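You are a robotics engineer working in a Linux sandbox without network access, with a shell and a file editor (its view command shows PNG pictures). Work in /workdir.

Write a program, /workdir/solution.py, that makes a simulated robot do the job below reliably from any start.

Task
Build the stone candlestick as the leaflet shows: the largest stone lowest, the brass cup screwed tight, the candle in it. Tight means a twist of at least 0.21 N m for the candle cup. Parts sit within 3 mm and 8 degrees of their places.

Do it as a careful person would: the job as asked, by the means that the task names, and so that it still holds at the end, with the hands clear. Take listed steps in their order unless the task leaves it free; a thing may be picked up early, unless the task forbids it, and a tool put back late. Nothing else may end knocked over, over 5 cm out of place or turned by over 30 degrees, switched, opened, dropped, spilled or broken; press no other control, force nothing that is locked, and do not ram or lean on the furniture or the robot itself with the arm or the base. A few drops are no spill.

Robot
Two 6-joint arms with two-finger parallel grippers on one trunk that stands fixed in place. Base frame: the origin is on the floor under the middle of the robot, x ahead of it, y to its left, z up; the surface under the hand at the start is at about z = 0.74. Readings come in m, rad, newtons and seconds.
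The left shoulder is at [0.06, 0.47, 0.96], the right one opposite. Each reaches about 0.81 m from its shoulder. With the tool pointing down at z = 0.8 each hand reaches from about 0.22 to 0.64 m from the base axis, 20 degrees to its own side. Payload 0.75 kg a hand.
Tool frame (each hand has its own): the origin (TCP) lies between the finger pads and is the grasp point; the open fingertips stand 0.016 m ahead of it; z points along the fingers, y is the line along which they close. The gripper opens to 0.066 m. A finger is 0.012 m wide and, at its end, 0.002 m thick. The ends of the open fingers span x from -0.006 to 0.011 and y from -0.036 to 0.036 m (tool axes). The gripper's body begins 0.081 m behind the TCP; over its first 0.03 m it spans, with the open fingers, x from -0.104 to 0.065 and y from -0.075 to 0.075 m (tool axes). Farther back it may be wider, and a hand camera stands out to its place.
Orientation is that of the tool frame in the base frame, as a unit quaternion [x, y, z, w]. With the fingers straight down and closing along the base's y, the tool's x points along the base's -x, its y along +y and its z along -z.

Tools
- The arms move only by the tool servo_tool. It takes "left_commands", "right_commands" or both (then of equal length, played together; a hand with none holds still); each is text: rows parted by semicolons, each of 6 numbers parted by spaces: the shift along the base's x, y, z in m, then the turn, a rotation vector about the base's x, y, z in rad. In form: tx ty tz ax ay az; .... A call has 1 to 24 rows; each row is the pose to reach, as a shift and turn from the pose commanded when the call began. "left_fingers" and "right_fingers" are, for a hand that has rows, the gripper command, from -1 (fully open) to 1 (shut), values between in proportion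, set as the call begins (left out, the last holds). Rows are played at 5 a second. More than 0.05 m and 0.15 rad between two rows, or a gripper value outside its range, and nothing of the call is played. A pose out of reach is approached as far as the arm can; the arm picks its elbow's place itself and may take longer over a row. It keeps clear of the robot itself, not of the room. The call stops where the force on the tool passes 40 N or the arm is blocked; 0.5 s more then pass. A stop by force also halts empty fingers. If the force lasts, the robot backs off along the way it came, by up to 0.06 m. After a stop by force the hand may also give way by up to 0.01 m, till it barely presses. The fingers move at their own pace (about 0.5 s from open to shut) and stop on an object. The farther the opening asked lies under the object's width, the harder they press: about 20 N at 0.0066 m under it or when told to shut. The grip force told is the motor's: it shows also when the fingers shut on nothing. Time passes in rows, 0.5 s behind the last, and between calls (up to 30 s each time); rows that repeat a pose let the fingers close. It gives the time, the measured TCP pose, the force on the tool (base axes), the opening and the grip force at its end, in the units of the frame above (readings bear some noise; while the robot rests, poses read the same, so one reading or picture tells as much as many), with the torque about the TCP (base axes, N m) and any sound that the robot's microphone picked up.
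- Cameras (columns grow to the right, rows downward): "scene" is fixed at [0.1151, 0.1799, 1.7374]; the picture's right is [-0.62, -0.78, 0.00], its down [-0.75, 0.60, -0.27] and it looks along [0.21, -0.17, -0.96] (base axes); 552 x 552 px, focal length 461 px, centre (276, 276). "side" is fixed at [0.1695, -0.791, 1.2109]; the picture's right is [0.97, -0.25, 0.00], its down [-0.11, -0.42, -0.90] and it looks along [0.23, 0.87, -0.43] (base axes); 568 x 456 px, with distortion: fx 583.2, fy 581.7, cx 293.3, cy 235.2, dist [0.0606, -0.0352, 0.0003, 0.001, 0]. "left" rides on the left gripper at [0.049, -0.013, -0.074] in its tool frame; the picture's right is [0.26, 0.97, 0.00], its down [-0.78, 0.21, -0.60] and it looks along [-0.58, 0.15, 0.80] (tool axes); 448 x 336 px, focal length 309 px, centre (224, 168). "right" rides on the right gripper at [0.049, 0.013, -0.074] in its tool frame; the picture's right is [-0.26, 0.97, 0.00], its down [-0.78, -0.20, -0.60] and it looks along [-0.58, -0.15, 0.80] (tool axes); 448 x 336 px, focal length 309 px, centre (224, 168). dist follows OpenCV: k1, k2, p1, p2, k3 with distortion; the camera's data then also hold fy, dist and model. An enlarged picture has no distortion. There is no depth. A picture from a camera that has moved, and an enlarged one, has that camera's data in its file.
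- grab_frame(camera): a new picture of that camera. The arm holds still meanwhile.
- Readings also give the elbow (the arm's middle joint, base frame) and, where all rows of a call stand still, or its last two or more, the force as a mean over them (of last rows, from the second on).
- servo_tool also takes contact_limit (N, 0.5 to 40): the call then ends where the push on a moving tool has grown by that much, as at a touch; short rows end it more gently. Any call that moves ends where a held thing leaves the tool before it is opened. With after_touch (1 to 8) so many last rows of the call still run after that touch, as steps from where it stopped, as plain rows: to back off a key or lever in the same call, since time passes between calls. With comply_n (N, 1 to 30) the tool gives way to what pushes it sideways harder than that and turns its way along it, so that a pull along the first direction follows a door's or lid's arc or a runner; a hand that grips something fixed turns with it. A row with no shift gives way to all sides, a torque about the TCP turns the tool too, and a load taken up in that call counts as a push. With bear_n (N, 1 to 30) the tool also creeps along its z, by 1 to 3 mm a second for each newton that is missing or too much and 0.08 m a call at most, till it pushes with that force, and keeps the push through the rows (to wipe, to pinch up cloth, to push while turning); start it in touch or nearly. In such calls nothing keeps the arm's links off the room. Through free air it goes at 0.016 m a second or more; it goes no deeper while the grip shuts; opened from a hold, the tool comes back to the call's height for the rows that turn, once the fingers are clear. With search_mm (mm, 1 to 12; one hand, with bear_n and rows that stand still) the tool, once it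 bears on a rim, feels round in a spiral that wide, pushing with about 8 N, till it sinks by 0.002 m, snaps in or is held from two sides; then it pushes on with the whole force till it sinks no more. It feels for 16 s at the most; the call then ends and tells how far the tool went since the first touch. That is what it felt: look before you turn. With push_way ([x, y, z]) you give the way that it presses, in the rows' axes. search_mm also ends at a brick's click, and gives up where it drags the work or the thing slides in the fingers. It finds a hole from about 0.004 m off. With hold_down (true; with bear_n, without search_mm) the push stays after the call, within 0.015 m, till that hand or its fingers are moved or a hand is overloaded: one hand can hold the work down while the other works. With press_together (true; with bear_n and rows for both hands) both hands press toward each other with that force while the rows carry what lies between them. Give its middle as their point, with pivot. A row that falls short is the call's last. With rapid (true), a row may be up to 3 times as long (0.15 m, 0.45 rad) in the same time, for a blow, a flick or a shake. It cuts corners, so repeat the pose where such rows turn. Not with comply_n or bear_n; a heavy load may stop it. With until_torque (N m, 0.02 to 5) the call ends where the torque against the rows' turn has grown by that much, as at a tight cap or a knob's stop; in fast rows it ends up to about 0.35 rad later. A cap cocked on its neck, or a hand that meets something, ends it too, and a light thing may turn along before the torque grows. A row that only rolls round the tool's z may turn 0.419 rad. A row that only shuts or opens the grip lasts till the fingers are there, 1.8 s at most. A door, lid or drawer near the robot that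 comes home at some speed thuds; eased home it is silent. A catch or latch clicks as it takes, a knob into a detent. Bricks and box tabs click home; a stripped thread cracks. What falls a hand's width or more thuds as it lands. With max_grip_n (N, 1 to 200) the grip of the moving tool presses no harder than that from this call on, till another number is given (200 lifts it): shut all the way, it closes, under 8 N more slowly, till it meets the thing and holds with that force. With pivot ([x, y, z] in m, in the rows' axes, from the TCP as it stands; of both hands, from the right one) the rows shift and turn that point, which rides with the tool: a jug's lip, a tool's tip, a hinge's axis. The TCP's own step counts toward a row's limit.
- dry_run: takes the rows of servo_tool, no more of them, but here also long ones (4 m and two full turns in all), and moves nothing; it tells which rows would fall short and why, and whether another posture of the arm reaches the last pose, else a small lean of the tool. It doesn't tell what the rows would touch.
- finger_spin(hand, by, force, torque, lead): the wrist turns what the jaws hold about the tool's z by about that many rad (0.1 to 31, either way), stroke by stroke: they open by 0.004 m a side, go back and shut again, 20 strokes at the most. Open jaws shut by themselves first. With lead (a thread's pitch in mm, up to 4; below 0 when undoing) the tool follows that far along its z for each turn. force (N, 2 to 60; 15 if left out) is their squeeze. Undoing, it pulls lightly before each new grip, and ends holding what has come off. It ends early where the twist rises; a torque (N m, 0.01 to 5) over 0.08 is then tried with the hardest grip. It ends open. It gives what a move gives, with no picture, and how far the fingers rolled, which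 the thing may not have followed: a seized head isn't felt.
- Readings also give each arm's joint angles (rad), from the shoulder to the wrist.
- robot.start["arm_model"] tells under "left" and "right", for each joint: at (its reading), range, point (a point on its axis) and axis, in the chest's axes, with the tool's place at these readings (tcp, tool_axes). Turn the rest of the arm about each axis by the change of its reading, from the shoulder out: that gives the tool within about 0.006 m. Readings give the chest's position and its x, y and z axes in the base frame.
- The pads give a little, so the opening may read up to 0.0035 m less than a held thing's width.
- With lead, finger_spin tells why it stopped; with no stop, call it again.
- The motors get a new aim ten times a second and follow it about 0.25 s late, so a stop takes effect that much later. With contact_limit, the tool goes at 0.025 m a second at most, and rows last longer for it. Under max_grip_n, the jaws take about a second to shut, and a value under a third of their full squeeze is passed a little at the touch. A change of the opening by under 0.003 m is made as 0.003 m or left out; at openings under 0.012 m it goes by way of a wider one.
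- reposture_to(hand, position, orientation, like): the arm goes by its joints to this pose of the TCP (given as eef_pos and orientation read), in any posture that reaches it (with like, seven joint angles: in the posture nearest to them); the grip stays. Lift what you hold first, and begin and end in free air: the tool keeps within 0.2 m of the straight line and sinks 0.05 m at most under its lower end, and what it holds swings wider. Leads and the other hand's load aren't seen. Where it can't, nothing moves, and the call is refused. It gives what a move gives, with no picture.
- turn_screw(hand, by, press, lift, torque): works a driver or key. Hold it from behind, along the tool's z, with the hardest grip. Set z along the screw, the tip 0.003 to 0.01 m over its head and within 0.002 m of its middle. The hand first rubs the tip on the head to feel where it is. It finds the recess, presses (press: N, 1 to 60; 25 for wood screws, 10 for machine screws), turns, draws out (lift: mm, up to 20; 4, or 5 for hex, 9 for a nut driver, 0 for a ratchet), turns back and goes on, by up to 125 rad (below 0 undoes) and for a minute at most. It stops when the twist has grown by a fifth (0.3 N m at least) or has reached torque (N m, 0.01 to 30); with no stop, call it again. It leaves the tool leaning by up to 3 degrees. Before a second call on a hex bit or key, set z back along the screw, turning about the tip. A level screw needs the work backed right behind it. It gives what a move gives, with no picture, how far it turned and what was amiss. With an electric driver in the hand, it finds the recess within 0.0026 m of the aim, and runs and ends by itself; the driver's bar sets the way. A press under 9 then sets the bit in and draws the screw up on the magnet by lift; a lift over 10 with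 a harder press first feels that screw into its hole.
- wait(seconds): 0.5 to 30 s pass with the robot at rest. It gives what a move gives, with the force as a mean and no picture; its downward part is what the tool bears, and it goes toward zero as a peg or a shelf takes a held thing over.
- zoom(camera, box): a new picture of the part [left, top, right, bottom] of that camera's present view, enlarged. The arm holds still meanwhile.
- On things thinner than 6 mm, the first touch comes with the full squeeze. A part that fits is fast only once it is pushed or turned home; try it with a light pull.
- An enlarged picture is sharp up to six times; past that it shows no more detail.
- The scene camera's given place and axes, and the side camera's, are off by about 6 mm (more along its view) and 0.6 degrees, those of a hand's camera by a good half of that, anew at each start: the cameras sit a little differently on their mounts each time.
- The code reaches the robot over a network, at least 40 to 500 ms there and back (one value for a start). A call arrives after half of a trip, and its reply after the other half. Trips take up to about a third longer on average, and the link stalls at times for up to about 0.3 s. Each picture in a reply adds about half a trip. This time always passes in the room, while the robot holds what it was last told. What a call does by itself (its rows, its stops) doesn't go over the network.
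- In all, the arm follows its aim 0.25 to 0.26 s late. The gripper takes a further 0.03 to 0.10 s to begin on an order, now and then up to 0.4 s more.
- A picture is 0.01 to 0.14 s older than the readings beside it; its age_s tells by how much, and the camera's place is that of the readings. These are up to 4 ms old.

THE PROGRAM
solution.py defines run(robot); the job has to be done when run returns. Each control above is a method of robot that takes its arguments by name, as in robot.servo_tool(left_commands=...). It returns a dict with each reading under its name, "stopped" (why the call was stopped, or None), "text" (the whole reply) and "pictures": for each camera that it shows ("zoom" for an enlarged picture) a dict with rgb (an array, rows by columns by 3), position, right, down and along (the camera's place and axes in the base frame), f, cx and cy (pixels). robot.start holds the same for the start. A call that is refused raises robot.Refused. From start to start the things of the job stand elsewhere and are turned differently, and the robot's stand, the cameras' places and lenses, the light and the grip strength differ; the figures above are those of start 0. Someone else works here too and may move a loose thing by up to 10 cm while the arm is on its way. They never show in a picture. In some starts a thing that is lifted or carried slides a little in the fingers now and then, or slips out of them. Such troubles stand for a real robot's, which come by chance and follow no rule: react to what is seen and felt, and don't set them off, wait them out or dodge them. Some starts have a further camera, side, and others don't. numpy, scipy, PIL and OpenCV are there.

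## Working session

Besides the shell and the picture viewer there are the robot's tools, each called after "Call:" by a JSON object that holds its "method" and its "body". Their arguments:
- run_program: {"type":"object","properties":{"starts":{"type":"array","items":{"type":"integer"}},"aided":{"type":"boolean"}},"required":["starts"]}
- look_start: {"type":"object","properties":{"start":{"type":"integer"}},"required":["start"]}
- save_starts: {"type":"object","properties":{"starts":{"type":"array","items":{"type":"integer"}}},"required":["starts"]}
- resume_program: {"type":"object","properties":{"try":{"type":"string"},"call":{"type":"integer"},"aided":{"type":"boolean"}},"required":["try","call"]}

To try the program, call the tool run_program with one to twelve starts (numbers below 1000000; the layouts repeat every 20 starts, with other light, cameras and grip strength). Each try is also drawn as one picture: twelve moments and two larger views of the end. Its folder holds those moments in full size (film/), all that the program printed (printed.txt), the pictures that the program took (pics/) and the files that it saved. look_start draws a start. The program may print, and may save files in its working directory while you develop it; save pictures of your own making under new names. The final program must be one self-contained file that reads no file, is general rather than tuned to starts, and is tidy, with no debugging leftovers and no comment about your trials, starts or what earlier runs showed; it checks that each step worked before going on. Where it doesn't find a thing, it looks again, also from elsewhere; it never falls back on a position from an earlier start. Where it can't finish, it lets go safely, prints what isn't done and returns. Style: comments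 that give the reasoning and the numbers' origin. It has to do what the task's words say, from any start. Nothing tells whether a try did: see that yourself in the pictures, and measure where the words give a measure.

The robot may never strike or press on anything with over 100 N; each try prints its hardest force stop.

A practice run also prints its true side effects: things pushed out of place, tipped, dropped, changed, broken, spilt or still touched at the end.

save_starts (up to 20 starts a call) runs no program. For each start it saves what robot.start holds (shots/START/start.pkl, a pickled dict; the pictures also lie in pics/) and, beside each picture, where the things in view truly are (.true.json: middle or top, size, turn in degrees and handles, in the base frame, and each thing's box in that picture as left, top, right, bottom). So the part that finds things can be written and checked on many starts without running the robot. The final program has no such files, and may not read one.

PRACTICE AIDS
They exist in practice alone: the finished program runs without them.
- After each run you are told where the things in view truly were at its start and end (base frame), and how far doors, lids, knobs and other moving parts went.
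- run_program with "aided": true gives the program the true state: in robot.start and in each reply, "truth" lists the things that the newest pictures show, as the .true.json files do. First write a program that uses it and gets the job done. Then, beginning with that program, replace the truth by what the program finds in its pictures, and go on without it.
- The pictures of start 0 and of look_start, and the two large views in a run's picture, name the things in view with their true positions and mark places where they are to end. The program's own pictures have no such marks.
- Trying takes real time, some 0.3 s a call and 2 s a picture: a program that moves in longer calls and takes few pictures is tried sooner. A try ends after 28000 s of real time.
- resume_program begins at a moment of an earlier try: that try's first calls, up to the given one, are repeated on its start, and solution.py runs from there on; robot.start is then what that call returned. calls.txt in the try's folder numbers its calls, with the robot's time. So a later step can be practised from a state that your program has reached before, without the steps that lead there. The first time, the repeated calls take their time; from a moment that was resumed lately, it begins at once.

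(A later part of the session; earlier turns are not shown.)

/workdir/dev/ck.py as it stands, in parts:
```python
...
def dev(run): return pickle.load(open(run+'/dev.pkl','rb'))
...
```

```bash
cd /workdir; sed -n 20,175p runs/021_start8/trace.txt | cut -c1-200
```

```text
147   near 0.86 [-0.1 0. 0.1] mm [0.1 0.1 -0. ] deg pad [-1.1 -0.1 -0.7]
147   waist in tool [-1.1 -0.1 3.3]
151   in hand 0.92 [-0.4 -0.2 -0.3] mm [-0.4 -0.2 0. ] deg gap 27.7
157   in hand 0.9 [0.1 -0. -0.2] mm [0.3 -0.1 0. ] deg gap 27.7
158    land [-0.2 2.1 2.4]
159   watch 0.91 [-0.4 -1.3 -0.8] mm [-0.5 0.1 0.1] deg
160   tip 0.8 -0.1
160       truth [-3. 2. 927.] tilt 0
163   watch 0.96 [0.8 -0.5 0.4] mm [-0.1 -0.1 0. ] deg
164   tip 0.79 -0.1
164       truth [-3. 1. 928.] tilt 1
165   in hand 0.89 [0.1 0. -0.1] mm [-0.1 0.1 -0. ] deg gap 27.7
165   sight [0.76 0.77] error [-2.5 -0.3 0.5] [-2.6 -0.1 -0.5] mm [0.4 0.4 -0. ] deg foot [-4.3 0.5 19.5] lean 0.8
173    land FAILED [1. 1.5 7.1] [0.9 1.2 9.2] [-0.2 0.7 4.2] [0.9 -1.2 -1.2] [-0.6 -0.5 -2.8] [0.1 -1.7 -2.1] [0. -0.9 -4. ] [-0.6 0.2 -0.9]
174   in hand 0.89 [-0. 0. 0.1] mm [-0.2 0.1 -0. ] deg gap 27.7
181    land [2.3 1.7 2.4] [-1.5 -1.2 -4. ] [1.5 0.4 0. ] [1.3 1. 1.6] [-0.7 -0.5 -4.8] [2. 0.4 1.3] [-0.1 0.1 -2. ]
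182   in hand 0.89 [0. -0.1 0. ] mm [0.2 0.2 -0. ] deg gap 27.7
184    land [2.5 1.8 4.8] [-0.2 -0.2 -0.4]
185   in hand 0.88 [-0.1 0. 0.1] mm [-0.1 -0. 0. ] deg gap 27.7
185   over [-2.2 -1.4 4.3]
187   in hand 0.89 [-0. 0.1 0.1] mm [0.1 -0.3 0. ] deg gap 27.7
187   started [-2. -1.5 -2.6] hand 915.9
187   aim was [3.3 1.1 3.3] mm [2.2 -1.5 0.2] deg
188   aim now [-1.7 -1. 0.1] mm [-0.2 0.1 0.1] deg
189    roll -0.03 at [0. -2.3 175. ] lean 0.4 T 0.06 gap 27.7
190    roll 2.39 at [-0.1 2. 174.9] lean 1.0 T 0.07 gap 27.7
191   watch 0.95 [-0.3 -1. 0.1] mm [-0.1 -0.1 0.5] deg
191   on rod cup 0.61 0.19 [-0.2 -0.3 4.6] mm [0.1 0. -0. ] deg
191       truth [0. 0. 905.] tilt 0
193    roll 0.01 at [0.2 -2.4 168.1] lean 0.6 T 0.01 gap 41.8
194    roll -2.38 at [1. -3. 167.7] lean 0.6 T 0.0 gap 41.8
196    roll -0.01 at [0.4 -0.1 165.9] lean 0.7 T 0.08 gap 26.2
197    roll 2.39 at [0.1 -0.7 165.2] lean 0.5 T 0.09 gap 26.2
198   watch 0.95 [-0.3 -1.1 0.1] mm [-0.1 -0.1 0.2] deg
198   on rod cup 0.16 0.01 [-0.1 -0.2 3.6] mm [-0. 0. 0.] deg
198       truth [0. 0. 904.] tilt 0
200    roll 0.02 at [0.8 -2.3 164.4] lean 0.7 T -0.01 gap 41.4
201    roll -2.38 at [0.8 -2.8 164.2] lean 0.8 T -0.03 gap 41.4
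203    roll -0.01 at [-0.7 -1.4 162.5] lean 1.0 T 0.05 gap 25.6
204    roll 2.39 at [-0.5 -0.8 161.6] lean 0.9 T 0.07 gap 25.6
205   watch 0.95 [-0.7 -1.9 0.1] mm [-0.1 -0.1 -0.3] deg
205   on rod cup 0.1 0.0 [-0. -0.2 2.6] mm [-0. 0. 0.] deg
205       truth [0. 0. 903.] tilt 0
207    roll 0.01 at [0.1 -2.3 160.8] lean 0.9 T 0.0 gap 41.6
208    roll -2.38 at [0.4 -2.6 160.5] lean 0.9 T -0.02 gap 41.6
210    roll -0.0 at [-1.2 -2. 159.2] lean 1.1 T 0.07 gap 25.0
211    roll 2.39 at [-1. -1.9 158.3] lean 1.2 T 0.07 gap 25.0
212   watch 0.95 [-0.9 -2.7 0.1] mm [-0.1 -0.1 -0.5] deg
212   on rod cup 0.03 0.0 [0. -0. 1.6] mm [-0. -0. 0.] deg
212       truth [0. 0. 902.] tilt 0
214    roll 0.01 at [0.5 -1.9 160.2] lean 1.0 T 0.0 gap 40.9
215    roll -2.39 at [0.4 -2.1 159.7] lean 1.0 T 0.01 gap 40.9
217    roll -0.01 at [-1.3 -2.5 159.1] lean 1.3 T 0.07 gap 25.2
218    roll 2.39 at [-1. -0.9 158.3] lean 1.0 T 0.06 gap 25.0
219   watch 0.94 [-0.9 -2.6 0.1] mm [-0.1 -0.1 0. ] deg
219   on rod cup 0.03 0.0 [0. -0. 0.8] mm [-0. -0. 0.] deg
219       truth [0. 0. 901.] tilt 0
221    roll 0.02 at [0.2 -2.7 158.1] lean 1.0 T 0.01 gap 40.9
222    roll -2.38 at [-0. -2.9 158. ] lean 1.0 T 0.03 gap 40.9
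224   [stopped: stopped in row 11 (right hand): the torque grew by the amount asked; the commanded pose is now the measured one]
224    roll -1.12 at [-0.3 -2.8 157.6] lean 1.2 T -0.31 gap 25.0
225   watch 0.96 [-1. -2.5 0.1] mm [-0.1 -0.1 -0.4] deg
225   on rod cup 0.25 0.03 [-0. -0.1 0.2] mm [-0. -0. -0.] deg
225       truth [0. 0. 901.] tilt 0
227    roll -2.41 at [-1.8 -2.9 162.8] lean 2.3 T 0.02 gap 40.9
229   [stopped: stopped in row 3 (right hand): the torque grew by the amount asked; the commanded pose is now the measured one]
229    roll -2.32 at [-0.9 -1.9 162.6] lean 2.5 T -0.35 gap 26.0
230   watch 0.95 [-1.1 -2.5 0.2] mm [-0.1 -0.2 -2. ] deg
230   on rod cup 0.74 0.39 [-0.1 -0.4 0.1] mm [0. 0.1 -0. ] deg
230       truth [0. 0. 901.] tilt 0
233   watch 0.95 [-0.9 -2.6 -0. ] mm [-0.1 -0.1 -0.1] deg
233   on rod cup 0.66 0.65 [-0.1 -0.2 0.5] mm [0.4 0.6 -1.2] deg
233       truth [0. 0. 901.] tilt 0
233 == candle
240   examine candle [0.85 0.88] [1. -0.6 0.3] mm [0.1 0.1 -0. ] deg at [453. -371.2 798.3] lean 0.0
240  take candle right cost 0.15 slant 9.0
245   near 0.89 [0.4 -0.4 -0.2] mm [0. -0.3 -0. ] deg pad [9.7 -0.7 73.6]
247    land [1.1 2. 2.2] [-0.9 -0.2 0.2]
249   near 0.81 [-0.3 0.4 0.4] mm [0.2 -0.2 0. ] deg pad [-1.1 0.1 -0.3]
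249   waist in tool [1.9 0.1 3.7]
253   in hand 0.87 [1.4 -0.3 5.5] mm [-0. -1.3 -0. ] deg gap 19.3
257   in hand 0.86 [-0.3 -0. -1.1] mm [-0.1 0.8 0. ] deg gap 19.3
259    land [-2.2 1. -19. ] [0.8 -0.2 -0.1]
260   watch 0.99 [-0.6 -2.7 -0.3] mm [-0.1 -0.1 0. ] deg
261   tip 0.68 -0.2
261       truth [2. 3. 987.] tilt 1
264   watch 0.98 [-2.5 -2.5 -0.2] mm [-0.2 0.1 0. ] deg
265   tip 0.73 -0.1
265       truth [2. 3. 988.] tilt 1
266   in hand 0.89 [-0.1 0. 0.4] mm [0. 0.1 -0. ] deg gap 19.3
266   sight [0.95 0.94] error [-0.9 3.3 3.6] [-2.9 2.7 -3.3] mm [-0. 0.4 0. ] deg foot [1.4 5.6 20.1] lean 1.0
267    land [0. -0.1 -0.7]
268   in hand 0.85 [-0.1 -0. -0.4] mm [-0. 0.3 0. ] deg gap 19.3
276    land [0.8 -0.8 1. ] [-0.2 1. 3.3] [-0.2 0.8 5.2] [0.7 -1.1 3.3] [-0.3 0.2 4.1] [0.7 -0.1 5.7] [-0.5 0.5 -2.6] [-0.1 -0.4 -2. ]
277   in hand 0.83 [0.4 0. -0.2] mm [-0. -0.5 0. ] deg gap 19.3
277   over [-0.7 -0.1 2.9]
279   in hand 0.83 [-2.1 -0. -3.1] mm [0. 4.8 0. ] deg gap 19.3
279   started [-1.5 -1.1 3.7] hand 970.9
279   missed
280   watch 0.99 [0.1 -0.1 -0.4] mm [-0.2 0.1 0. ] deg
280       truth [0. -3. 968.] tilt 1
283    land [-0.8 -0.5 -17.6] [0.3 1. 0.6]
284   watch 0.99 [0.1 -0.2 -0.2] mm [-0.2 0.1 0. ] deg
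285   tip 0.75 0.1
285       truth [-2. 1. 985.] tilt 3
288   watch 0.99 [1.4 -0.3 -0.1] mm [-0.1 -0.1 -0.1] deg
289   tip 0.69 0.2
289       truth [-2. 0. 985.] tilt 3
290   in hand 0.87 [1.7 -0. 4. ] mm [0.3 -3.5 -0. ] deg gap 19.3
290   sight [0.9 0.96] error [-1.6 -0.2 3.2] [-0.1 1. -3.3] mm [-0.1 0.6 0. ] deg foot [-0.2 2.4 16.3] lean 3.0
293    land [1.6 -0. 12.9] [-0.7 0.8 2.6] [-0.3 0.2 -2.5]
294   in hand 0.82 [0. 0. -0.5] mm [-0.1 0.2 0. ] deg gap 19.3
298    land [0.5 -0.7 -2.2] [-1.3 -1. -7. ] [1. 0.7 0.8] [0.2 0.5 -2.4]
299   in hand 0.89 [0.3 0. -0.1] mm [-0. -0.4 0. ] deg gap 19.3
304    land [2.1 -1.1 3.5] [-0.8 0.3 5. ] [0.1 1. 2.5] [-0.3 -0.5 0.6] [-0. 0.1 3.4]
305   in hand 0.84 [-0.3 0. -0.1] mm [0. 0.4 -0. ] deg gap 19.3
305   over [-1. 0.5 8.4]
307   in hand 0.86 [-0. 0. 0.4] mm [-0. 0.6 0. ] deg gap 19.3
307   started [-0.8 0.2 -5.4] hand 966.3
309   in hand 0.76 [-0.9 -0. -4.9] mm [-0. 0.4 0. ] deg gap 19.3
309   lower 3.7 of 3.7
311   in hand 0.75 [0.2 -0.1 -0.4] mm [0.2 -1.8 -0. ] deg gap 19.3
311   lower 1.3 of 1.3
314   watch 0.99 [1.4 -0.1 -0.1] mm [-0.1 -0.1 0.1] deg
314   on rod candle 0.85 0.85 [0.2 0.1 3. ] mm [0.1 -0.1 -0. ] deg
314       truth [0. 1. 948.] tilt 0
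318   near 0.91 [0.4 0.1 -1. ] mm [0.2 0. 0. ] deg pad [12.2 -0.2 80.4]
321    land [-0.3 2.9 -24. ] [-0.2 1.4 0.6] [0.9 0.5 -0. ]
327   near 0.83 [0.5 0.5 -0.8] mm [0.2 -0.4 -0. ] deg pad [-3.8 0. 0.8]
330    land [1.8 1.9 -4.6] [1.3 0.2 -0.1] [-0.6 -0.3 1.1]
332   near 0.84 [0.1 -0. 0. ] mm [0.1 -0.1 0. ] deg pad [-4.1 -0.2 0.1]
335    land [3.3 2.7 0.7] [-1.5 0.2 -0.1] [-0.3 -0.2 -0.8]
339   near 0.84 [-0.1 0.3 0.1] mm [-0. -0. -0.] deg pad [-3.6 -0.1 -0.2]
339   waist in tool [-0.6 -0.1 3.8]
342   in hand 0.77 [5.2 -0.2 0.6] mm [-0.2 -9.3 0. ] deg gap 19.3
342   lower 0.0 of -0.2
346   watch 0.99 [1.7 -0. -0.2] mm [-0.1 -0.1 -0.1] deg
346   on rod candle 0.88 0.88 [0.2 0. 2.8] mm [0.1 -0.1 0. ] deg
346       truth [0. 0. 948.] tilt 0
350   near 0.88 [0.3 -0.1 -0.9] mm [-0.2 0.5 0. ] deg pad [10.1 -2.2 75.9]
353    land [-0.1 3.5 -19. ] [1.5 -0.3 0.7] [1. -0.3 0.3]
356   near 0.84 [0.6 0.6 -0.5] mm [0.2 -0.5 -0. ] deg pad [-3.8 -0.1 1.8]
358    land [1.2 0.7 -3.7] [0.5 0.1 0.9]
362   near 0.81 [0. -0.3 -0.1] mm [0.2 -0.2 -0. ] deg pad [-2.5 -0.4 0.3]
362   waist in tool [0.5 -0.4 4.3]
365   in hand 0.77 [4.6 -0.2 1.5] mm [0.1 -9. -0. ] deg gap 19.3
365   lower 0.0 of -0.9
369   watch 0.98 [1.7 -0.1 -0. ] mm [-0.1 -0.1 -0. ] deg
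369   on rod candle 0.86 0.86 [0.2 0.1 2.5] mm [0.1 -0. 0. ] deg
369       truth [0. 0. 948.] tilt 0
373   near 0.9 [0.5 -0.2 -0.8] mm [-0.2 0.3 0. ] deg pad [11.3 -1.9 81.2]
376    land [-0.1 2.1 -23.2] [1. 1.2 -0.2] [0.9 0.2 0.5]
378   near 0.82 [0.3 0.6 -0.6] mm [0.3 -0.4 -0. ] deg pad [-4. -0.3 2. ]
380    land [3.6 3.1 0.1] [-0.6 -0.8 -0. ]
383   near 0.82 [0.2 -0. 0. ] mm [0. -0. -0.] deg pad [-4.6 -0. 0.6]
385    land [2.6 1.9 -3.1] [-0.2 -0.1 1.1]
```

```bash
cd /workdir; cat src/b_shapes.py
```

```text
# ------------------------------------------------------------------------------------------------- shapes
# A shape's outline(eye) gives, in the shape's own frame, points on the edges seen from the eye, for each the
# outward normal of the plane through the eye and that edge, and a kind: RIM for an edge of any sort, HOLE where
# the side that the normal points to is dark, LIT where it is bright.
RIM, HOLE, LIT = 0, -1, 1
ROD_RADIUS, ROD_TOP, PLINTH_HALF, PLINTH_TOP = 0.004, 0.152, 0.065, 0.028      # heights above the table


def edge_normals(points, tangents, outward, eye):
    normals = unit(np.cross(tangents, points - eye))
    return normals * np.where((normals * outward).sum(-1) < 0, -1, 1)[..., None]


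def joined(pieces):
    return (np.vstack([p[0] for p in pieces]), np.vstack([p[1] for p in pieces]),
            np.concatenate([np.full(len(p[0]), p[2]) for p in pieces]))


def box(low, high):
    return np.array(list(itertools.product(*zip(low, high))), float)


def block_outline(corners, eye, spacing, bevel=0.0):
    """Points and normals along the silhouette of a convex block, grown by the radius of its edges."""
    middle = corners.mean(0)
    rays = (corners - eye) @ turn_between(UP, unit(middle - eye))
    order = cv2.convexHull((rays[:, :2] / rays[:, 2:]).astype(np.float32), returnPoints=False)[:, 0]
    points, tangents = [], []
    for start, end in zip(corners[order], corners[np.roll(order, 1)]):
        count = max(int(norm(end - start) / spacing), 1)
        points.append(start + np.outer((np.arange(count) + 0.5) / count, end - start))
        tangents.append(np.tile(end - start, (count, 1)))
    points = np.vstack(points)
    normals = edge_normals(points, np.vstack(tangents), points - middle, eye)
    return points + bevel * normals, normals


class Fingers:
    """The two fingers in the tool's frame, as wedges measured from the hand cameras' pictures."""
    tip = box((-0.0012, 0.0, 0.0156), (0.0086, 0.0020, 0.0156))[::2]        # y counts from the pad outward
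    root = box((-0.0176, 0.0046, -0.03), (0.0178, 0.0221, -0.03))[::2]

    def __init__(self, gap):
        self.gap = gap

    def wedges(self, length=1.0):
        corners = np.vstack([self.tip, self.tip + length * (self.root - self.tip)]) + [0, self.gap / 2, 0]
        return corners, corners * [1, -1, 1]

    def outline(self, eye):
        pieces = []
        for wedge in self.wedges():
            points, normals = block_outline(wedge, eye, 0.002)
            free = points[:, 2] > -0.02         # further back the wedge runs into the finger's base
            pieces.append((points[free], normals[free], LIT))
        return joined(pieces)


class Rod:
    """The threaded rod from some height up, with its chamfered tip; the origin lies on the table under it."""
    radius, tip = 0.0038, 0.0031        # as it looks: the thread's grooves take a little off its 8 mm

    def __init__(self, start, spacing):
        self.heights = np.arange(ROD_TOP - 0.002, start, -spacing)

    def outline(self, eye):
        axis = np.outer(self.heights, UP)
        across, out = unit(np.cross(UP, axis - eye)), ring(24)
        out = out[out @ unit(eye * [1, 1, 0]) < -0.3][:12 * len(axis)]      # the far side of the tip's face
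        rim = out * self.tip + UP * ROD_TOP
        return joined([(axis + side * self.radius * across, side * across, RIM) for side in (-1, 1)]
                      + [(rim, edge_normals(rim, np.cross(UP, out), out, eye), RIM)])


class Plinth:
    """The slate block, which stands 2 mm off the table, with its rod; the origin lies on the table under the rod."""
    bevel = 0.003
    corners = box((bevel - PLINTH_HALF,) * 2 + (0.002 + bevel,), (PLINTH_HALF - bevel,) * 2 + (PLINTH_TOP - bevel,))
    half = np.array([PLINTH_HALF, PLINTH_HALF, 0.0])

    def __init__(self, built=PLINTH_TOP):
        self.built = built              # the height up to which parts cover the rod

    def skin(self):
        flat = np.linspace(-PLINTH_HALF, PLINTH_HALF, 17)
        top = [(x, y, PLINTH_TOP) for x in flat for y in flat]
        return np.vstack([top] + [ring(6) * ROD_RADIUS + UP * z for z in np.linspace(PLINTH_TOP, ROD_TOP, 30)])

    def outline(self, eye):
        block = joined([(*block_outline(self.corners, eye, 0.005, self.bevel), LIT)])
        return tuple(map(np.concatenate, zip(block, Rod(self.built + 0.004, 0.004).outline(eye))))


class Stone:
    """A drilled pebble; the origin is the middle of its hole, z runs along the hole and y across its least width.

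    A convex body is given by how far it reaches in each direction.  Seen from above, that is an ellipse's reach
    times a Fourier series (waves: the factors of cos 0, sin 0, cos a, sin a, ... in thousandths).  Seen from the
    side, all five stones have the same profile: a polynomial in the direction's steepness, from 0 to 1.
    """
    profile, mouth = (-1.62, 4.62, -5.38, 2.36, 0, 1), 0.00487

    def __init__(self, half, waves):
        self.half, self.waves = np.array(half) / 1000, (np.reshape(waves, (-1, 2)) @ [0.001, -0.001j])[::-1]

    def reach(self, directions):
        x, y, z = np.moveaxis(directions * self.half, -1, 0)
        plan = np.hypot(x, y) * np.polyval(self.waves, np.exp(1j * np.arctan2(y, x))).real
        return np.hypot(plan, z) * np.polyval(self.profile, np.arctan2(np.abs(z), plan) * 2 / np.pi)

    def touch(self, directions):
        """The surface points that have these normals: the gradient of the reach."""
        steps = np.eye(3) * 1e-4
        return (self.reach(directions[:, None] + steps) - self.reach(directions[:, None] - steps)) / 2e-4

    def skin(self):
        return self.touch(np.vstack([unit((ring(32) + UP * z) / self.half) for z in (-9, -2, -0.6, 0, 0.6, 2, 9)]))

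    def outline(self, eye):
        # Normals are spread evenly on the sphere that the ellipsoid is a stretched copy of, then leaned toward
        # the eye until their tangent planes pass through it.
        toward = unit(eye / self.half)
        around = ring(72) @ turn_between(UP, toward).T
        leaning = np.zeros((len(around), 1))
        for _ in range(4):
            normals = (around + leaning * toward) / self.half
            leaning = leaning + ((self.reach(normals) - normals @ eye) / norm(eye / self.half))[:, None]
        normals = unit((around + leaning * toward) / self.half)
        pieces = [(self.touch(normals), normals, RIM)]
        if abs(unit(eye)[2]) > 0.35:        # seen more flatly, the hole's mouth is a mere shade
            out = ring(16)
            rim = out * self.mouth + UP * (self.half[2] - 0.0004) * np.sign(eye[2])
            pieces.append((rim, edge_normals(rim, np.cross(UP, out), -out, eye), HOLE))
        return joined(pieces)


class Turned:
    """A turned part, given by its cross-section: corners (radius, height) in mm, anticlockwise, about an origin
    on the axis at half height.  Of a plain part only the silhouette counts, less the foot, which a socket hides."""
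    cell = 0.0001

    def __init__(self, section, plain=False):
        self.section, self.plain = np.array(section) / 1000, plain
        self.half = np.array([self.section[:, 0].max()] * 2 + [self.section[:, 1].max()])
        self.solid = np.zeros((int(2 * self.half[2] / self.cell) + 5, int(self.half[0] / self.cell) + 5), np.uint8)
        cv2.fillPoly(self.solid, [np.round(self.cells(self.section)).astype(np.int32)], 1)
        self.solid = cv2.erode(self.solid, np.ones((3, 3)))

    def cells(self, places):
        return (places + [0, self.half[2]]) / self.cell + [0, 1]

    def reach(self, directions):
        return (np.stack([norm(directions[..., :2]), directions[..., 2]], -1) @ self.section.T).max(-1)

    def skin(self):
        ends = zip(self.section, np.roll(self.section, 1, 0))
        places = np.vstack([np.linspace(a, b, int(norm(b - a) / 0.006) + 1, endpoint=False) for a, b in ends])
        return np.vstack([ring(int(radius / 0.001) + 1) * radius + UP * height for radius, height in places])

    def in_sight(self, points, eye):
        path = points[:, None] + unit(eye - points)[:, None] * np.geomspace(0.0004, 0.07, 50)[:, None]
        cells = self.cells(np.stack([norm(path[..., :2]), path[..., 2]], -1)).round().astype(int)
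        cells = np.clip(cells, 0, np.array(self.solid.shape[::-1]) - 1)
        return ~self.solid[cells[..., 1], cells[..., 0]].any(1)

    def outline(self, eye):
        sides = np.roll(self.section, -1, 0) - self.section
        faces = unit(sides[:, ::-1] * [1, -1])      # outward normals of the sides that begin at each corner
        pieces = []
        for (radius, height), side, face, last in zip(self.section, sides, faces, np.roll(faces, 1, 0)):
            if radius > 0.003 and not (self.plain and height < 0):
                out = ring(max(int(radius / 0.00035), 24))
                points = out * radius + UP * height
                facing = [((out * f[0] + UP * f[1]) * (eye - points)).sum(-1) > 0 for f in (face, last)]
                keep = (facing[0] != facing[1]) if self.plain else (facing[0] | facing[1])
                points, out = points[keep], out[keep]
                pieces.append((points, edge_normals(points, np.cross(UP, out), out, eye)))
            # An outer wall's silhouette lies where its normal is square to the line of sight.
            cosine = (radius + face[1] * (height - eye[2]) / max(face[0], 1e-6)) / max(norm(eye[:2]), 1e-6)
            if face[0] > 0.1 and radius > 0.003 and abs(cosine) < 0.95:
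                count = max(int(norm(side) / 0.002), 1)
                along = [radius, height] + np.outer((np.arange(count) + 0.5) / count, side)
                for angle in np.arctan2(eye[1], eye[0]) + np.arccos(cosine) * np.array([-1, 1]):
                    basis = np.array([[np.cos(angle), np.sin(angle), 0], UP])
                    pieces.append((along @ basis, np.tile(face @ basis, (count, 1))))
        points, normals, kinds = joined([(*piece, RIM) for piece in pieces])
        keep = self.in_sight(points, eye)
        return points[keep], normals[keep], kinds[keep]
```

```bash
cd /workdir; cat dev/v8.py dev/ck.py; python3 - <<'E'
import pickle
d=pickle.load(open('runs/021_start8/dev.pkl','rb'))
for i,x in enumerate(d):
    if x.get('part')=='candle' and x['n']<350: print(i,x['n'],x['tag'],x['truth'] and (x['truth']['centre'],x['truth']['size']), (x['fit'][:3,3]*1000).round(1))
E
```

```text
"""montage with part and plinth overlays: v8.py RUNDIR [idx] cols k"""
from learn import *
from s3 import mkview
K={p.name:p for p in kit()[1]}; PL=kit()[0]
def over(im,shape,pose,v,k,col):
    p,n,_=shape.outline(carry(inverse(pose),v.eye))
    for u in v.pixels(carry(pose,p))*k: cv2.circle(im,(int(u[0]),int(u[1])),1,col,-1)
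def show(path,sel,cols=2,k=2):
    D=pickle.load(open(path+'/dev.pkl','rb')); ims=[]
    if isinstance(sel,range): sel=[i for i,d in enumerate(D) if d['n'] in sel]
    for i in sel:
        d=D[i]; v=mkview(d); im=np.ascontiguousarray(big(v.rgb,k,0.8))
        if d.get('fit') is not None: over(im,(K[d['part']] if 'part' in d else PL).shape,d['fit'],v,k,(0,255,0))
        if d.get('plinth') is not None: over(im,PL.shape,d['plinth'],v,k,(255,0,255))
        cv2.putText(im,f"{i} {d['tag']} n{d['n']}",(4,16),0,.5,(255,255,0),1); ims.append(im)
    mont(ims,cols,'/tmp/a.png')
if __name__=='__main__': show(sys.argv[1],eval(sys.argv[2]),*map(eval,sys.argv[3:]))
"""offline: job from a checkpoint"""
import sys,pickle,zlib,glob; sys.path.insert(0,'/workdir/dev')
from sol import *
import sol
np.set_printoptions(precision=2,suppress=True,linewidth=200)
from s3 import mkview
def dev(run): return pickle.load(open(run+'/dev.pkl','rb'))
def job_at(run,n=10**9):
    f=max((int(g.split('ck')[-1][:-2]),g) for g in glob.glob(run+'/ck*.z') if int(g.split('ck')[-1][:-2])<=n)[1]
    d=pickle.loads(zlib.decompress(open(f,'rb').read()))
    class R: start=d['start']; Refused=Exception
    job=Job(R()); sc=job.scene; sc.boards,sc.ground,sc.clutter=d['maps']; job.plinth.shape.built=d['built']
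    for p,(q,b) in zip([job.plinth]+job.parts,d['parts']): p.pose,p.built=q,b
    for a,(v,r,g,at,held,grip) in zip(job.arms,d['arms']):
        a.errors=Errors(a.chain,a.errors.told_mount,v); a.reading,a.gap,a.grip=r,g,grip; a.held=next((p for p in job.parts if p.name==held),None)
        if at is not None: job.gauged[a]=at
    return job
def mm(v): return (np.asarray(v)*1000).round(1)
56 240 exam ([0.457, -0.366, 0.798], [0.021, 0.021, 0.1]) [ 453.  -371.2  798.3]
57 240 exam ([0.457, -0.366, 0.798], [0.021, 0.021, 0.1]) [ 453.  -371.2  798.3]
58 245 near ([0.457, -0.366, 0.798], [0.021, 0.021, 0.1]) [ 453.4 -371.6  798.1]
59 249 near ([0.457, -0.366, 0.798], [0.021, 0.021, 0.1]) [ 453.  -371.2  798.5]
60 253 held ([0.458, -0.367, 0.829], [0.021, 0.021, 0.1]) [ 453.8 -372.9  822.8]
61 257 held ([0.392, -0.031, 1.007], [0.021, 0.021, 0.1]) [ 388.2  -37.9 1003.7]
62 261 side ([0.392, -0.032, 0.987], [0.021, 0.021, 0.1]) [389.3 -38.8 984. ]
63 265 side ([0.392, -0.032, 0.988], [0.021, 0.021, 0.1]) [389.2 -39.1 984.8]
64 266 held ([0.392, -0.032, 0.988], [0.021, 0.021, 0.1]) [388.5 -38.7 984.6]
65 268 held ([0.39, -0.038, 0.973], [0.021, 0.021, 0.1]) [386.  -43.9 969.2]
66 277 held ([0.39, -0.038, 0.971], [0.021, 0.021, 0.1]) [386.  -44.9 967.4]
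67 279 held ([0.39, -0.038, 0.968], [0.021, 0.021, 0.1]) [387.3 -43.1 968. ]
68 280 side ([0.39, -0.038, 0.968], [0.021, 0.021, 0.1]) [387.3 -43.1 968. ]
69 285 side ([0.388, -0.034, 0.985], [0.021, 0.021, 0.1]) [385.9 -40.3 984.7]
70 289 side ([0.388, -0.035, 0.985], [0.021, 0.021, 0.1]) [385.9 -40.8 985.2]
71 290 held ([0.388, -0.035, 0.985], [0.021, 0.021, 0.1]) [385.  -40.9 981.1]
72 294 held ([0.39, -0.034, 0.971], [0.021, 0.021, 0.1]) [386.6 -40.4 967.5]
73 299 held ([0.39, -0.033, 0.971], [0.021, 0.021, 0.1]) [386.5 -39.9 967.2]
74 305 held ([0.39, -0.034, 0.977], [0.021, 0.021, 0.1]) [386.3 -40.3 973.3]
75 307 held ([0.39, -0.034, 0.963], [0.021, 0.021, 0.1]) [386.8 -40.3 959.5]
76 309 held ([0.39, -0.034, 0.95], [0.021, 0.021, 0.1]) [386.6 -40.4 951.8]
77 311 held ([0.39, -0.034, 0.948], [0.021, 0.021, 0.1]) [386.5 -40.7 949.4]
78 314 placed ([0.39, -0.034, 0.948], [0.021, 0.021, 0.1]) [386.  -41.1 951.1]
79 318 near ([0.39, -0.034, 0.948], [0.021, 0.021, 0.1]) [386.4 -41.  950.1]
80 327 near ([0.39, -0.034, 0.948], [0.021, 0.021, 0.1]) [386.9 -40.5 949.3]
81 332 near ([0.39, -0.034, 0.948], [0.021, 0.021, 0.1]) [387.  -40.6 949.3]
82 339 near ([0.39, -0.034, 0.948], [0.021, 0.021, 0.1]) [386.9 -40.3 949.4]
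83 342 held ([0.39, -0.035, 0.948], [0.021, 0.021, 0.1]) [383.9 -44.6 947.9]
84 346 placed ([0.39, -0.035, 0.948], [0.021, 0.021, 0.1]) [385.9 -41.2 950.9]
```

```bash
cd /workdir; cat src/c_vision.py
```

```text
# ------------------------------------------------------------------------------------------------- pictures

def camera_pose(picture):
    axes = np.array([picture["right"], picture["down"], picture["along"]], float).T
    return frame(picture["position"], Rotation.from_matrix(axes).as_matrix())


def sample(image, pixels):
    """The image's values at these places; a pixel's middle lies at +0.5."""
    flat = (pixels.reshape(len(pixels), -1, 2) - 0.5).astype(np.float32)
    values = cv2.remap(image, flat[..., 0], flat[..., 1], cv2.INTER_LINEAR, borderMode=cv2.BORDER_REPLICATE)
    return values.reshape(pixels.shape[:-1] + image.shape[2:])


class View:
    """A picture with its camera's pose, and a mask of the pixels that nothing is known to hide."""

    def __init__(self, picture, pose):
        self.rgb = np.asarray(picture["rgb"])[..., :3]
        self.image = cv2.GaussianBlur(self.rgb.astype(np.float32), (0, 0), 0.8)
        self.pose, self.focal, self.centre = pose, picture["f"], np.array([picture["cx"], picture["cy"]])
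        self.open = np.ones(self.rgb.shape[:2], np.float32)
        self.open[:3] = self.open[-3:] = self.open[:, :3] = self.open[:, -3:] = 0

    @property
    def eye(self):
        return self.pose[:3, 3]

    def pixels(self, points):
        local = carry(inverse(self.pose), points)
        return self.centre + self.focal * local[..., :2] / np.maximum(local[..., 2:], 0.005)

    def hide(self, points, margin=3):
        """Masks the convex hull of these points."""
        hull = cv2.convexHull(np.clip(self.pixels(points), -9000, 9000).astype(np.int32))
        cv2.fillConvexPoly(self.open, hull, 0)
        cv2.polylines(self.open, [hull], True, 0, 2 * margin)

    def without(self, *bodies):
        """A copy of the view with these sets of points hidden."""
        view = copy.copy(self)
        view.open = self.open.copy()
        for points in bodies:
            view.hide(points)
        return view

    def sites(self, points, normals):
        """Where edge points fall, which way their edges face there, and the pixels to a metre that way."""
        pixels = self.pixels(points)
        facing = (self.pixels(points + 1e-5 * normals) - pixels) / 1e-5
        return pixels, unit(facing), norm(facing)

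    def edges(self, pixels, facing, kinds, reach):
        """The likeliest edge within reach (pixels) of each site: how far out it lies and its contrast."""
        offsets = np.arange(-reach - 1.5, reach + 1.6, 0.5)
        line = pixels[:, None] + facing[:, None] * offsets[:, None]
        sideways = facing[:, None, ::-1] * [1, -1]
        profile = sum(sample(self.image, line + k * sideways) for k in (-1.5, 0, 1.5)) / 3
        slope, offsets = profile[:, 2:] - profile[:, :-2], offsets[1:-1]
        strength = np.where(kinds[:, None] == RIM, norm(slope) / 3 ** 0.5, slope.mean(-1) * kinds[:, None])
        # Contrast is taken against the local brightness, so that dark and bright pictures count alike.
        contrast = strength / (profile[:, 1:-1].mean(-1) + 30) * sample(self.open, line[:, 1:-1])
        peak = (strength[:, 1:-1] >= strength[:, :-2]) & (strength[:, 1:-1] >= strength[:, 2:])
        rank = np.sqrt(np.maximum(contrast[:, 1:-1], 0)) * peak * np.exp(-0.5 * (offsets[1:-1] / reach) ** 2)
        rows, best = np.arange(len(pixels)), rank.argmax(1) + 1
        before, at, after = strength[rows, best - 1], strength[rows, best], strength[rows, best + 1]
        fine = np.clip(0.25 * (before - after) / np.minimum(before - 2 * at + after, -1e-6), -0.25, 0.25)
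        return offsets[best] + fine, contrast[rows, best] * (rank.max(1) > 0)


class Fit:
    """A shape laid on the edges in one or more views.

    doubt gives the standard deviations of the guess along and about the three axes, and capture how far off its
    outline may lie.  With play, each view may see the shape shifted by about so much, and swollen by half of it.
    pose is the result, spread its covariance, and match the share of the outline in sight that lies on an edge
    (matches has it for each view).
    """

    def __init__(self, shape, guess, views, doubt, capture=0.004, play=1e-6):
        self.pose, slack = guess, np.zeros((len(views), 4))
        prior = np.diag(1 / np.square(np.r_[doubt, np.tile([play, play, play, play / 2], len(views))]))
        # The search narrows to 2 px, or to 0.4 mm in a close view, where the shapes are the coarser of the two.
        pixel = np.array([norm(view.eye - guess[:3, 3]) / view.focal for view in views])
        last = np.maximum(2 * pixel, 0.0004)
        rounds = 4 + int(2 * np.log2(max(capture / last.min(), 1)))
        for reaches in [*np.geomspace(np.maximum(capture, last), last, rounds), last]:
            shared, own, misses, contrast = zip(*(self.measure(shape, *each) for each in zip(views, reaches, slack)))
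            owner = np.repeat(np.arange(len(views)), [len(each) for each in misses])
            slopes, misses, contrast = np.c_[np.vstack(shared), block_diag(*own)], np.hstack(misses), np.hstack(contrast)
            # Edges under a contrast of 1 % are grain; from 4 % on they are as good as they get.
            weights = np.clip((contrast - 0.01) / 0.03, 0, 1) / (last[owner] / 5) ** 2
            back, step = np.r_[step_between(self.pose, guess), -slack.ravel()], np.zeros(len(prior))
            for share in (2, 3, 4, 4):
                robust = weights / (1 + ((misses - slopes @ step) * share / reaches[owner]) ** 2)
                information = slopes.T @ (slopes * robust[:, None]) + prior
                step = np.linalg.solve(information, slopes.T @ (robust * misses) + prior @ back)
            self.pose, slack = nudged(self.pose, step[:6]), slack + step[6:].reshape(-1, 4)
        self.spread, self.seen = np.linalg.inv(information)[:6, :6], len(misses)
        close = np.exp(-0.5 * ((misses - slopes @ step) / (0.4 * last[owner])) ** 2)
        close *= np.clip((contrast - 0.005) / 0.01, 0, 1)
        self.match = close.sum() / max(self.seen, 30)
        self.matches = [close[owner == index].sum() / max((owner == index).sum(), 20) for index in range(len(views))]

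    def measure(self, shape, view, reach, slack):
        """For the outline's points in sight: how they move with the pose and with the slack, how far out the
        nearest edge lies, and its contrast."""
        points, normals, kinds = shape.outline(carry(inverse(self.pose), view.eye))
        arms, normals = points @ self.pose[:3, :3].T, normals @ self.pose[:3, :3].T
        pixels, facing, scales = view.sites(arms + self.pose[:3, 3] + slack[:3] + slack[3] * normals, normals)
        offsets, contrast = view.edges(pixels, facing, kinds, round(min(reach * np.median(scales), 60)))
        seen = sample(view.open, pixels) > 0.99
        return (np.c_[normals, np.cross(arms, normals)][seen], np.c_[normals, np.ones(len(normals))][seen],
                (offsets / scales)[seen], contrast[seen])


# ------------------------------------------------------------------------------------------------- finding things
# Colours are compared as tones: the logarithms of brightness, red over green and green over blue, each taken
# against the table's wood in the same picture.  That takes out the light and the camera's cast.
BOARD_TONE, BOARD_HEIGHT = np.array([-0.10, -0.37, -0.31]), 0.008
CELL, UNSEEN = 0.002, 9
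GRID = np.stack(np.meshgrid(np.arange(0.18, 0.76, CELL), np.arange(-0.66, 0.66, CELL), indexing="ij"), -1)


def tones(rgb):
    red, green, blue = np.moveaxis(np.log(rgb + 8.0), -1, 0)
    return np.stack([(red + green + blue) / 3, red - green, green - blue], -1)


def cell_of(points):
    index = np.round((np.asarray(points)[..., :2] - GRID[0, 0]) / CELL).astype(int)
    return tuple(np.moveaxis(np.clip(index, 0, np.array(GRID.shape[:2]) - 1), -1, 0))


def disc_mean(values, radius):
    size = 2 * round(radius / CELL) + 1
    disc = cv2.getStructuringElement(cv2.MORPH_ELLIPSE, (size, size)).astype(np.float32)
    return cv2.filter2D(values.astype(np.float32), -1, disc / disc.sum())


def ring_mean(values, inner, outer):
    return (disc_mean(values, outer) * outer ** 2 - disc_mean(values, inner) * inner ** 2) / (outer ** 2 - inner ** 2)


def grown(mask, radius):
    return disc_mean(mask, radius) > 1e-3


def cells_within(points):
    """The cells of GRID inside the convex hull of these points, seen from above."""
    mask = np.zeros(GRID.shape[:2], np.uint8)
    corners = np.round((np.asarray(points)[:, 1::-1] - GRID[0, 0, ::-1]) / CELL).astype(np.int32)
    return cv2.fillConvexPoly(mask, cv2.convexHull(corners), 1) > 0


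def likeness(tone, wanted, spread):
    return np.exp(-0.5 * np.square((tone - wanted) / spread).sum(-1))


def wood_tone(view):
    """The table's tone in a view.  Between its front edge and the leaflet nearly all is wood or blue board."""
    places = GRID[cell_of([0.27, 0])[0]:cell_of([0.58, 0])[0]:2, ::2]
    pixels = view.pixels(np.dstack([places, np.full(places.shape[:2], TABLE)]))
    ground = tones(sample(view.image, pixels))[sample(view.open, pixels) > 0.99]
    if len(ground) < 50:
        ground = tones(view.image[::8, ::8]).reshape(-1, 3)
    ground = ground[ground[:, 0] > np.percentile(ground[:, 0], 80) - 0.4]
    return np.median(ground - np.outer(ground[:, 1] + ground[:, 2] < -0.1, BOARD_TONE), axis=0)


class Look:
    """Views taken at one time, which can be laid flat on GRID at any height."""

    def __init__(self, views):
        self.views, self.woods, self.layers = views, [wood_tone(view) for view in views], {}

    def flat(self, height):
        """Each cell's tone, and the number of the view that gave it or -1."""
        if height not in self.layers:
            points, nearest = np.dstack([GRID, np.full(GRID.shape[:2], height)]), np.full(GRID.shape[:2], np.inf)
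            tone, source = np.full(points.shape, UNSEEN, np.float32), np.full(GRID.shape[:2], -1)
            for index, view in enumerate(self.views):
                pixels = view.pixels(points)
                off_middle = norm(pixels - np.array(view.rgb.shape[1::-1]) / 2)
                better = (sample(view.open, pixels) > 0.99) & (off_middle < nearest)
                tone[better] = tones(sample(view.image, pixels)[better]) - self.woods[index]
                source[better], nearest[better] = index, off_middle[better]
            self.layers[height] = tone, source
        return self.layers[height]


class Part:
    """One thing of the kit.  rest is the height of its origin above the table as it is laid out, hold the height
    above its origin where the fingers meet it, dip how far below its foot their tips may reach, and rise how far
    above its foot the next part's foot comes to sit."""

    def __init__(self, name, shape, tone, spread, rest, hold=0.0, dip=-0.001, rise=None):
        self.name, self.shape, self.tone, self.spread, self.rest = name, shape, tone, spread, rest
        self.skin, self.half = shape.skin(), shape.half
        self.hold, self.dip, self.rise = hold, dip, rise or 2 * shape.half[2]
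        self.pose, self.built = None, False
        self.handled = False            # once it has been picked up, it may lie any way round

    def place(self, pose):
        """Notes where it lies.  The collar and the stones are as good upside down, a stone as its mirror image.
        A turned part has no heading of its own, so its y axis is taken level."""
        if pose[2, 2] < 0 and (isinstance(self.shape, Stone) or self.name == "collar"):
            pose, self.skin = pose @ frame(axes=turn(x=np.pi)), self.skin * [1, -1, -1]
            if isinstance(self.shape, Stone):
                self.shape.waves = self.shape.waves.conj()
        if isinstance(self.shape, Turned):
            pose = frame(pose[:3, 3], turn(z=np.arctan2(pose[1, 2], pose[0, 2])) @ turn(y=lean(pose)))
        self.pose = pose

    def stances(self, fallen):
        """The ways it may be turned, as it is laid out or after a fall."""
        if isinstance(self.shape, Plinth):
            return [turn(z=a) for a in np.arange(4) * np.pi / 8]
        if isinstance(self.shape, Stone):
            return [turn(z=a) @ turn(x=np.pi * fallen) for a in np.arange(8) * np.pi / 4]
        if not fallen:
            return [np.eye(3)]
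        lying = [turn(z=a) @ turn(y=np.pi / 2) for a in np.arange(16) * np.pi / 8]
        return [turn(x=np.pi)] + (lying if self.half[2] > 0.01 else [])

    def doubt(self, across, height):
        """Standard deviations for a Fit.  As laid out, only a stone is apt to lie askew, on a board's edge."""
        tilt = 0.08 if self.handled or isinstance(self.shape, Stone) else 0.003
        return [across, across, height, tilt, tilt, 0.3]

    def candidates(self, tone, allowed):
        """The cells where the map looks most like this part: its colour inside, another one around it."""
        like = likeness(tone, self.tone, self.spread)
        # The stack may cover the plinth's middle.
        body = ring_mean(like, *self.half[1] * np.array((0.75, 1) if isinstance(self.shape, Plinth) else (0, 0.85)))
        outer = 1.1 * self.half[0] + 0.004
        around = ring_mean(np.maximum(like, 0.5 * (tone[..., 0] == UNSEEN)), outer, outer + 0.01)
        score = np.maximum(body - around, 0)
        if isinstance(self.shape, Stone):       # the dark hole gives away even the stone of the table's colour
            shade = np.minimum(tone[..., 0], 0.5)
            score += body * np.clip(disc_mean(shade, 0.01) - disc_mean(shade, 0.002), 0, 1)
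        score = score * allowed
        for _ in range(5):
            cell = np.unravel_index(score.argmax(), score.shape)
            if score[cell] < 0.08:
                return
            yield cell
            score[norm(GRID - GRID[cell]) < 1.3 * self.half[1]] = 0

    def rate(self, fit, view, wood):
        """Gives a Fit its merit: the outline's match, lessened where little of the outline is in sight, where
        the inside lacks this part's colour, and where that colour goes on outside."""
        points = carry(fit.pose, self.shape.outline(carry(inverse(fit.pose), view.eye))[0])
        hull = cv2.convexHull(np.clip(view.pixels(points), -9000, 9000).astype(np.int32))
        inside, band = np.zeros((2,) + view.open.shape, np.uint8)
        cv2.fillConvexPoly(inside, hull, 1)
        cv2.polylines(band, [hull], True, 1, min(int(0.016 * view.focal / norm(view.eye - fit.pose[:3, 3])) + 1, 99))
        within, beyond = (likeness(tones(view.image[(mask > 0) & (view.open > 0)]) - wood, self.tone, self.spread)
                          for mask in (inside, band > inside))
        within, beyond = within.sum() / max(len(within), 1), beyond.sum() / max(len(beyond), 1)
        beyond = max(beyond - likeness(np.zeros(3), self.tone, self.spread), 0)
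        fit.merit = fit.match * min(2 * fit.seen / len(points), 1) * min(within / 0.35, 1) * (1 - beyond)
        return fit

    def search(self, look, allowed, fallen=False, loose=False):
        """The best Fit of this part in the allowed cells, or None if nothing there passes for it.  fallen also
        tries it lying or upside down; loose is for a camera whose pose is not yet gauged."""
        doubt = self.doubt(0.01, 0.004)
        if loose or fallen:
            doubt = [0.02] * 3 + [0.06, 0.06, 0.3]
        level = TABLE + (0.02 if fallen or self.rest < 0.04 else self.rest)
        tone, source = look.flat(level)
        best = None
        for cell in self.candidates(tone, allowed & (source >= 0)):
            view, wood = look.views[source[cell]], look.woods[source[cell]]
            sight = np.r_[GRID[cell], level] - view.eye
            for axes in self.stances(False) + (self.stances(True) if fallen else []):
                height = TABLE + (np.abs(axes[2]) @ self.half + BOARD_HEIGHT / 2 if fallen else self.rest)
                spot = view.eye + sight * (max(height, TABLE + 0.02) - view.eye[2]) / sight[2]
                fit = Fit(self.shape, frame([*spot[:2], height], axes), [view], doubt, 0.006 + 0.08 * self.half[0])
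                if best is None or fit.match > best.merit:
                    best = max(filter(None, (best, self.rate(fit, view, wood))), key=lambda each: each.merit)
            if best.merit > 0.7:
                break
        return best if best and best.merit > 0.5 else None

    def find(self, look, allowed, beside=True):
        """Searches for it as it was laid out, beside the plinth; failing that, lying anyhow."""
        return not self.handled and self.search(look, allowed & beside) or self.search(look, allowed, fallen=True)
```

```bash
cd /workdir; python3 dev/v8.py runs/021_start8 "[78,63,74,77,84,82]" 3 1.4
```

```text
(no output)
```

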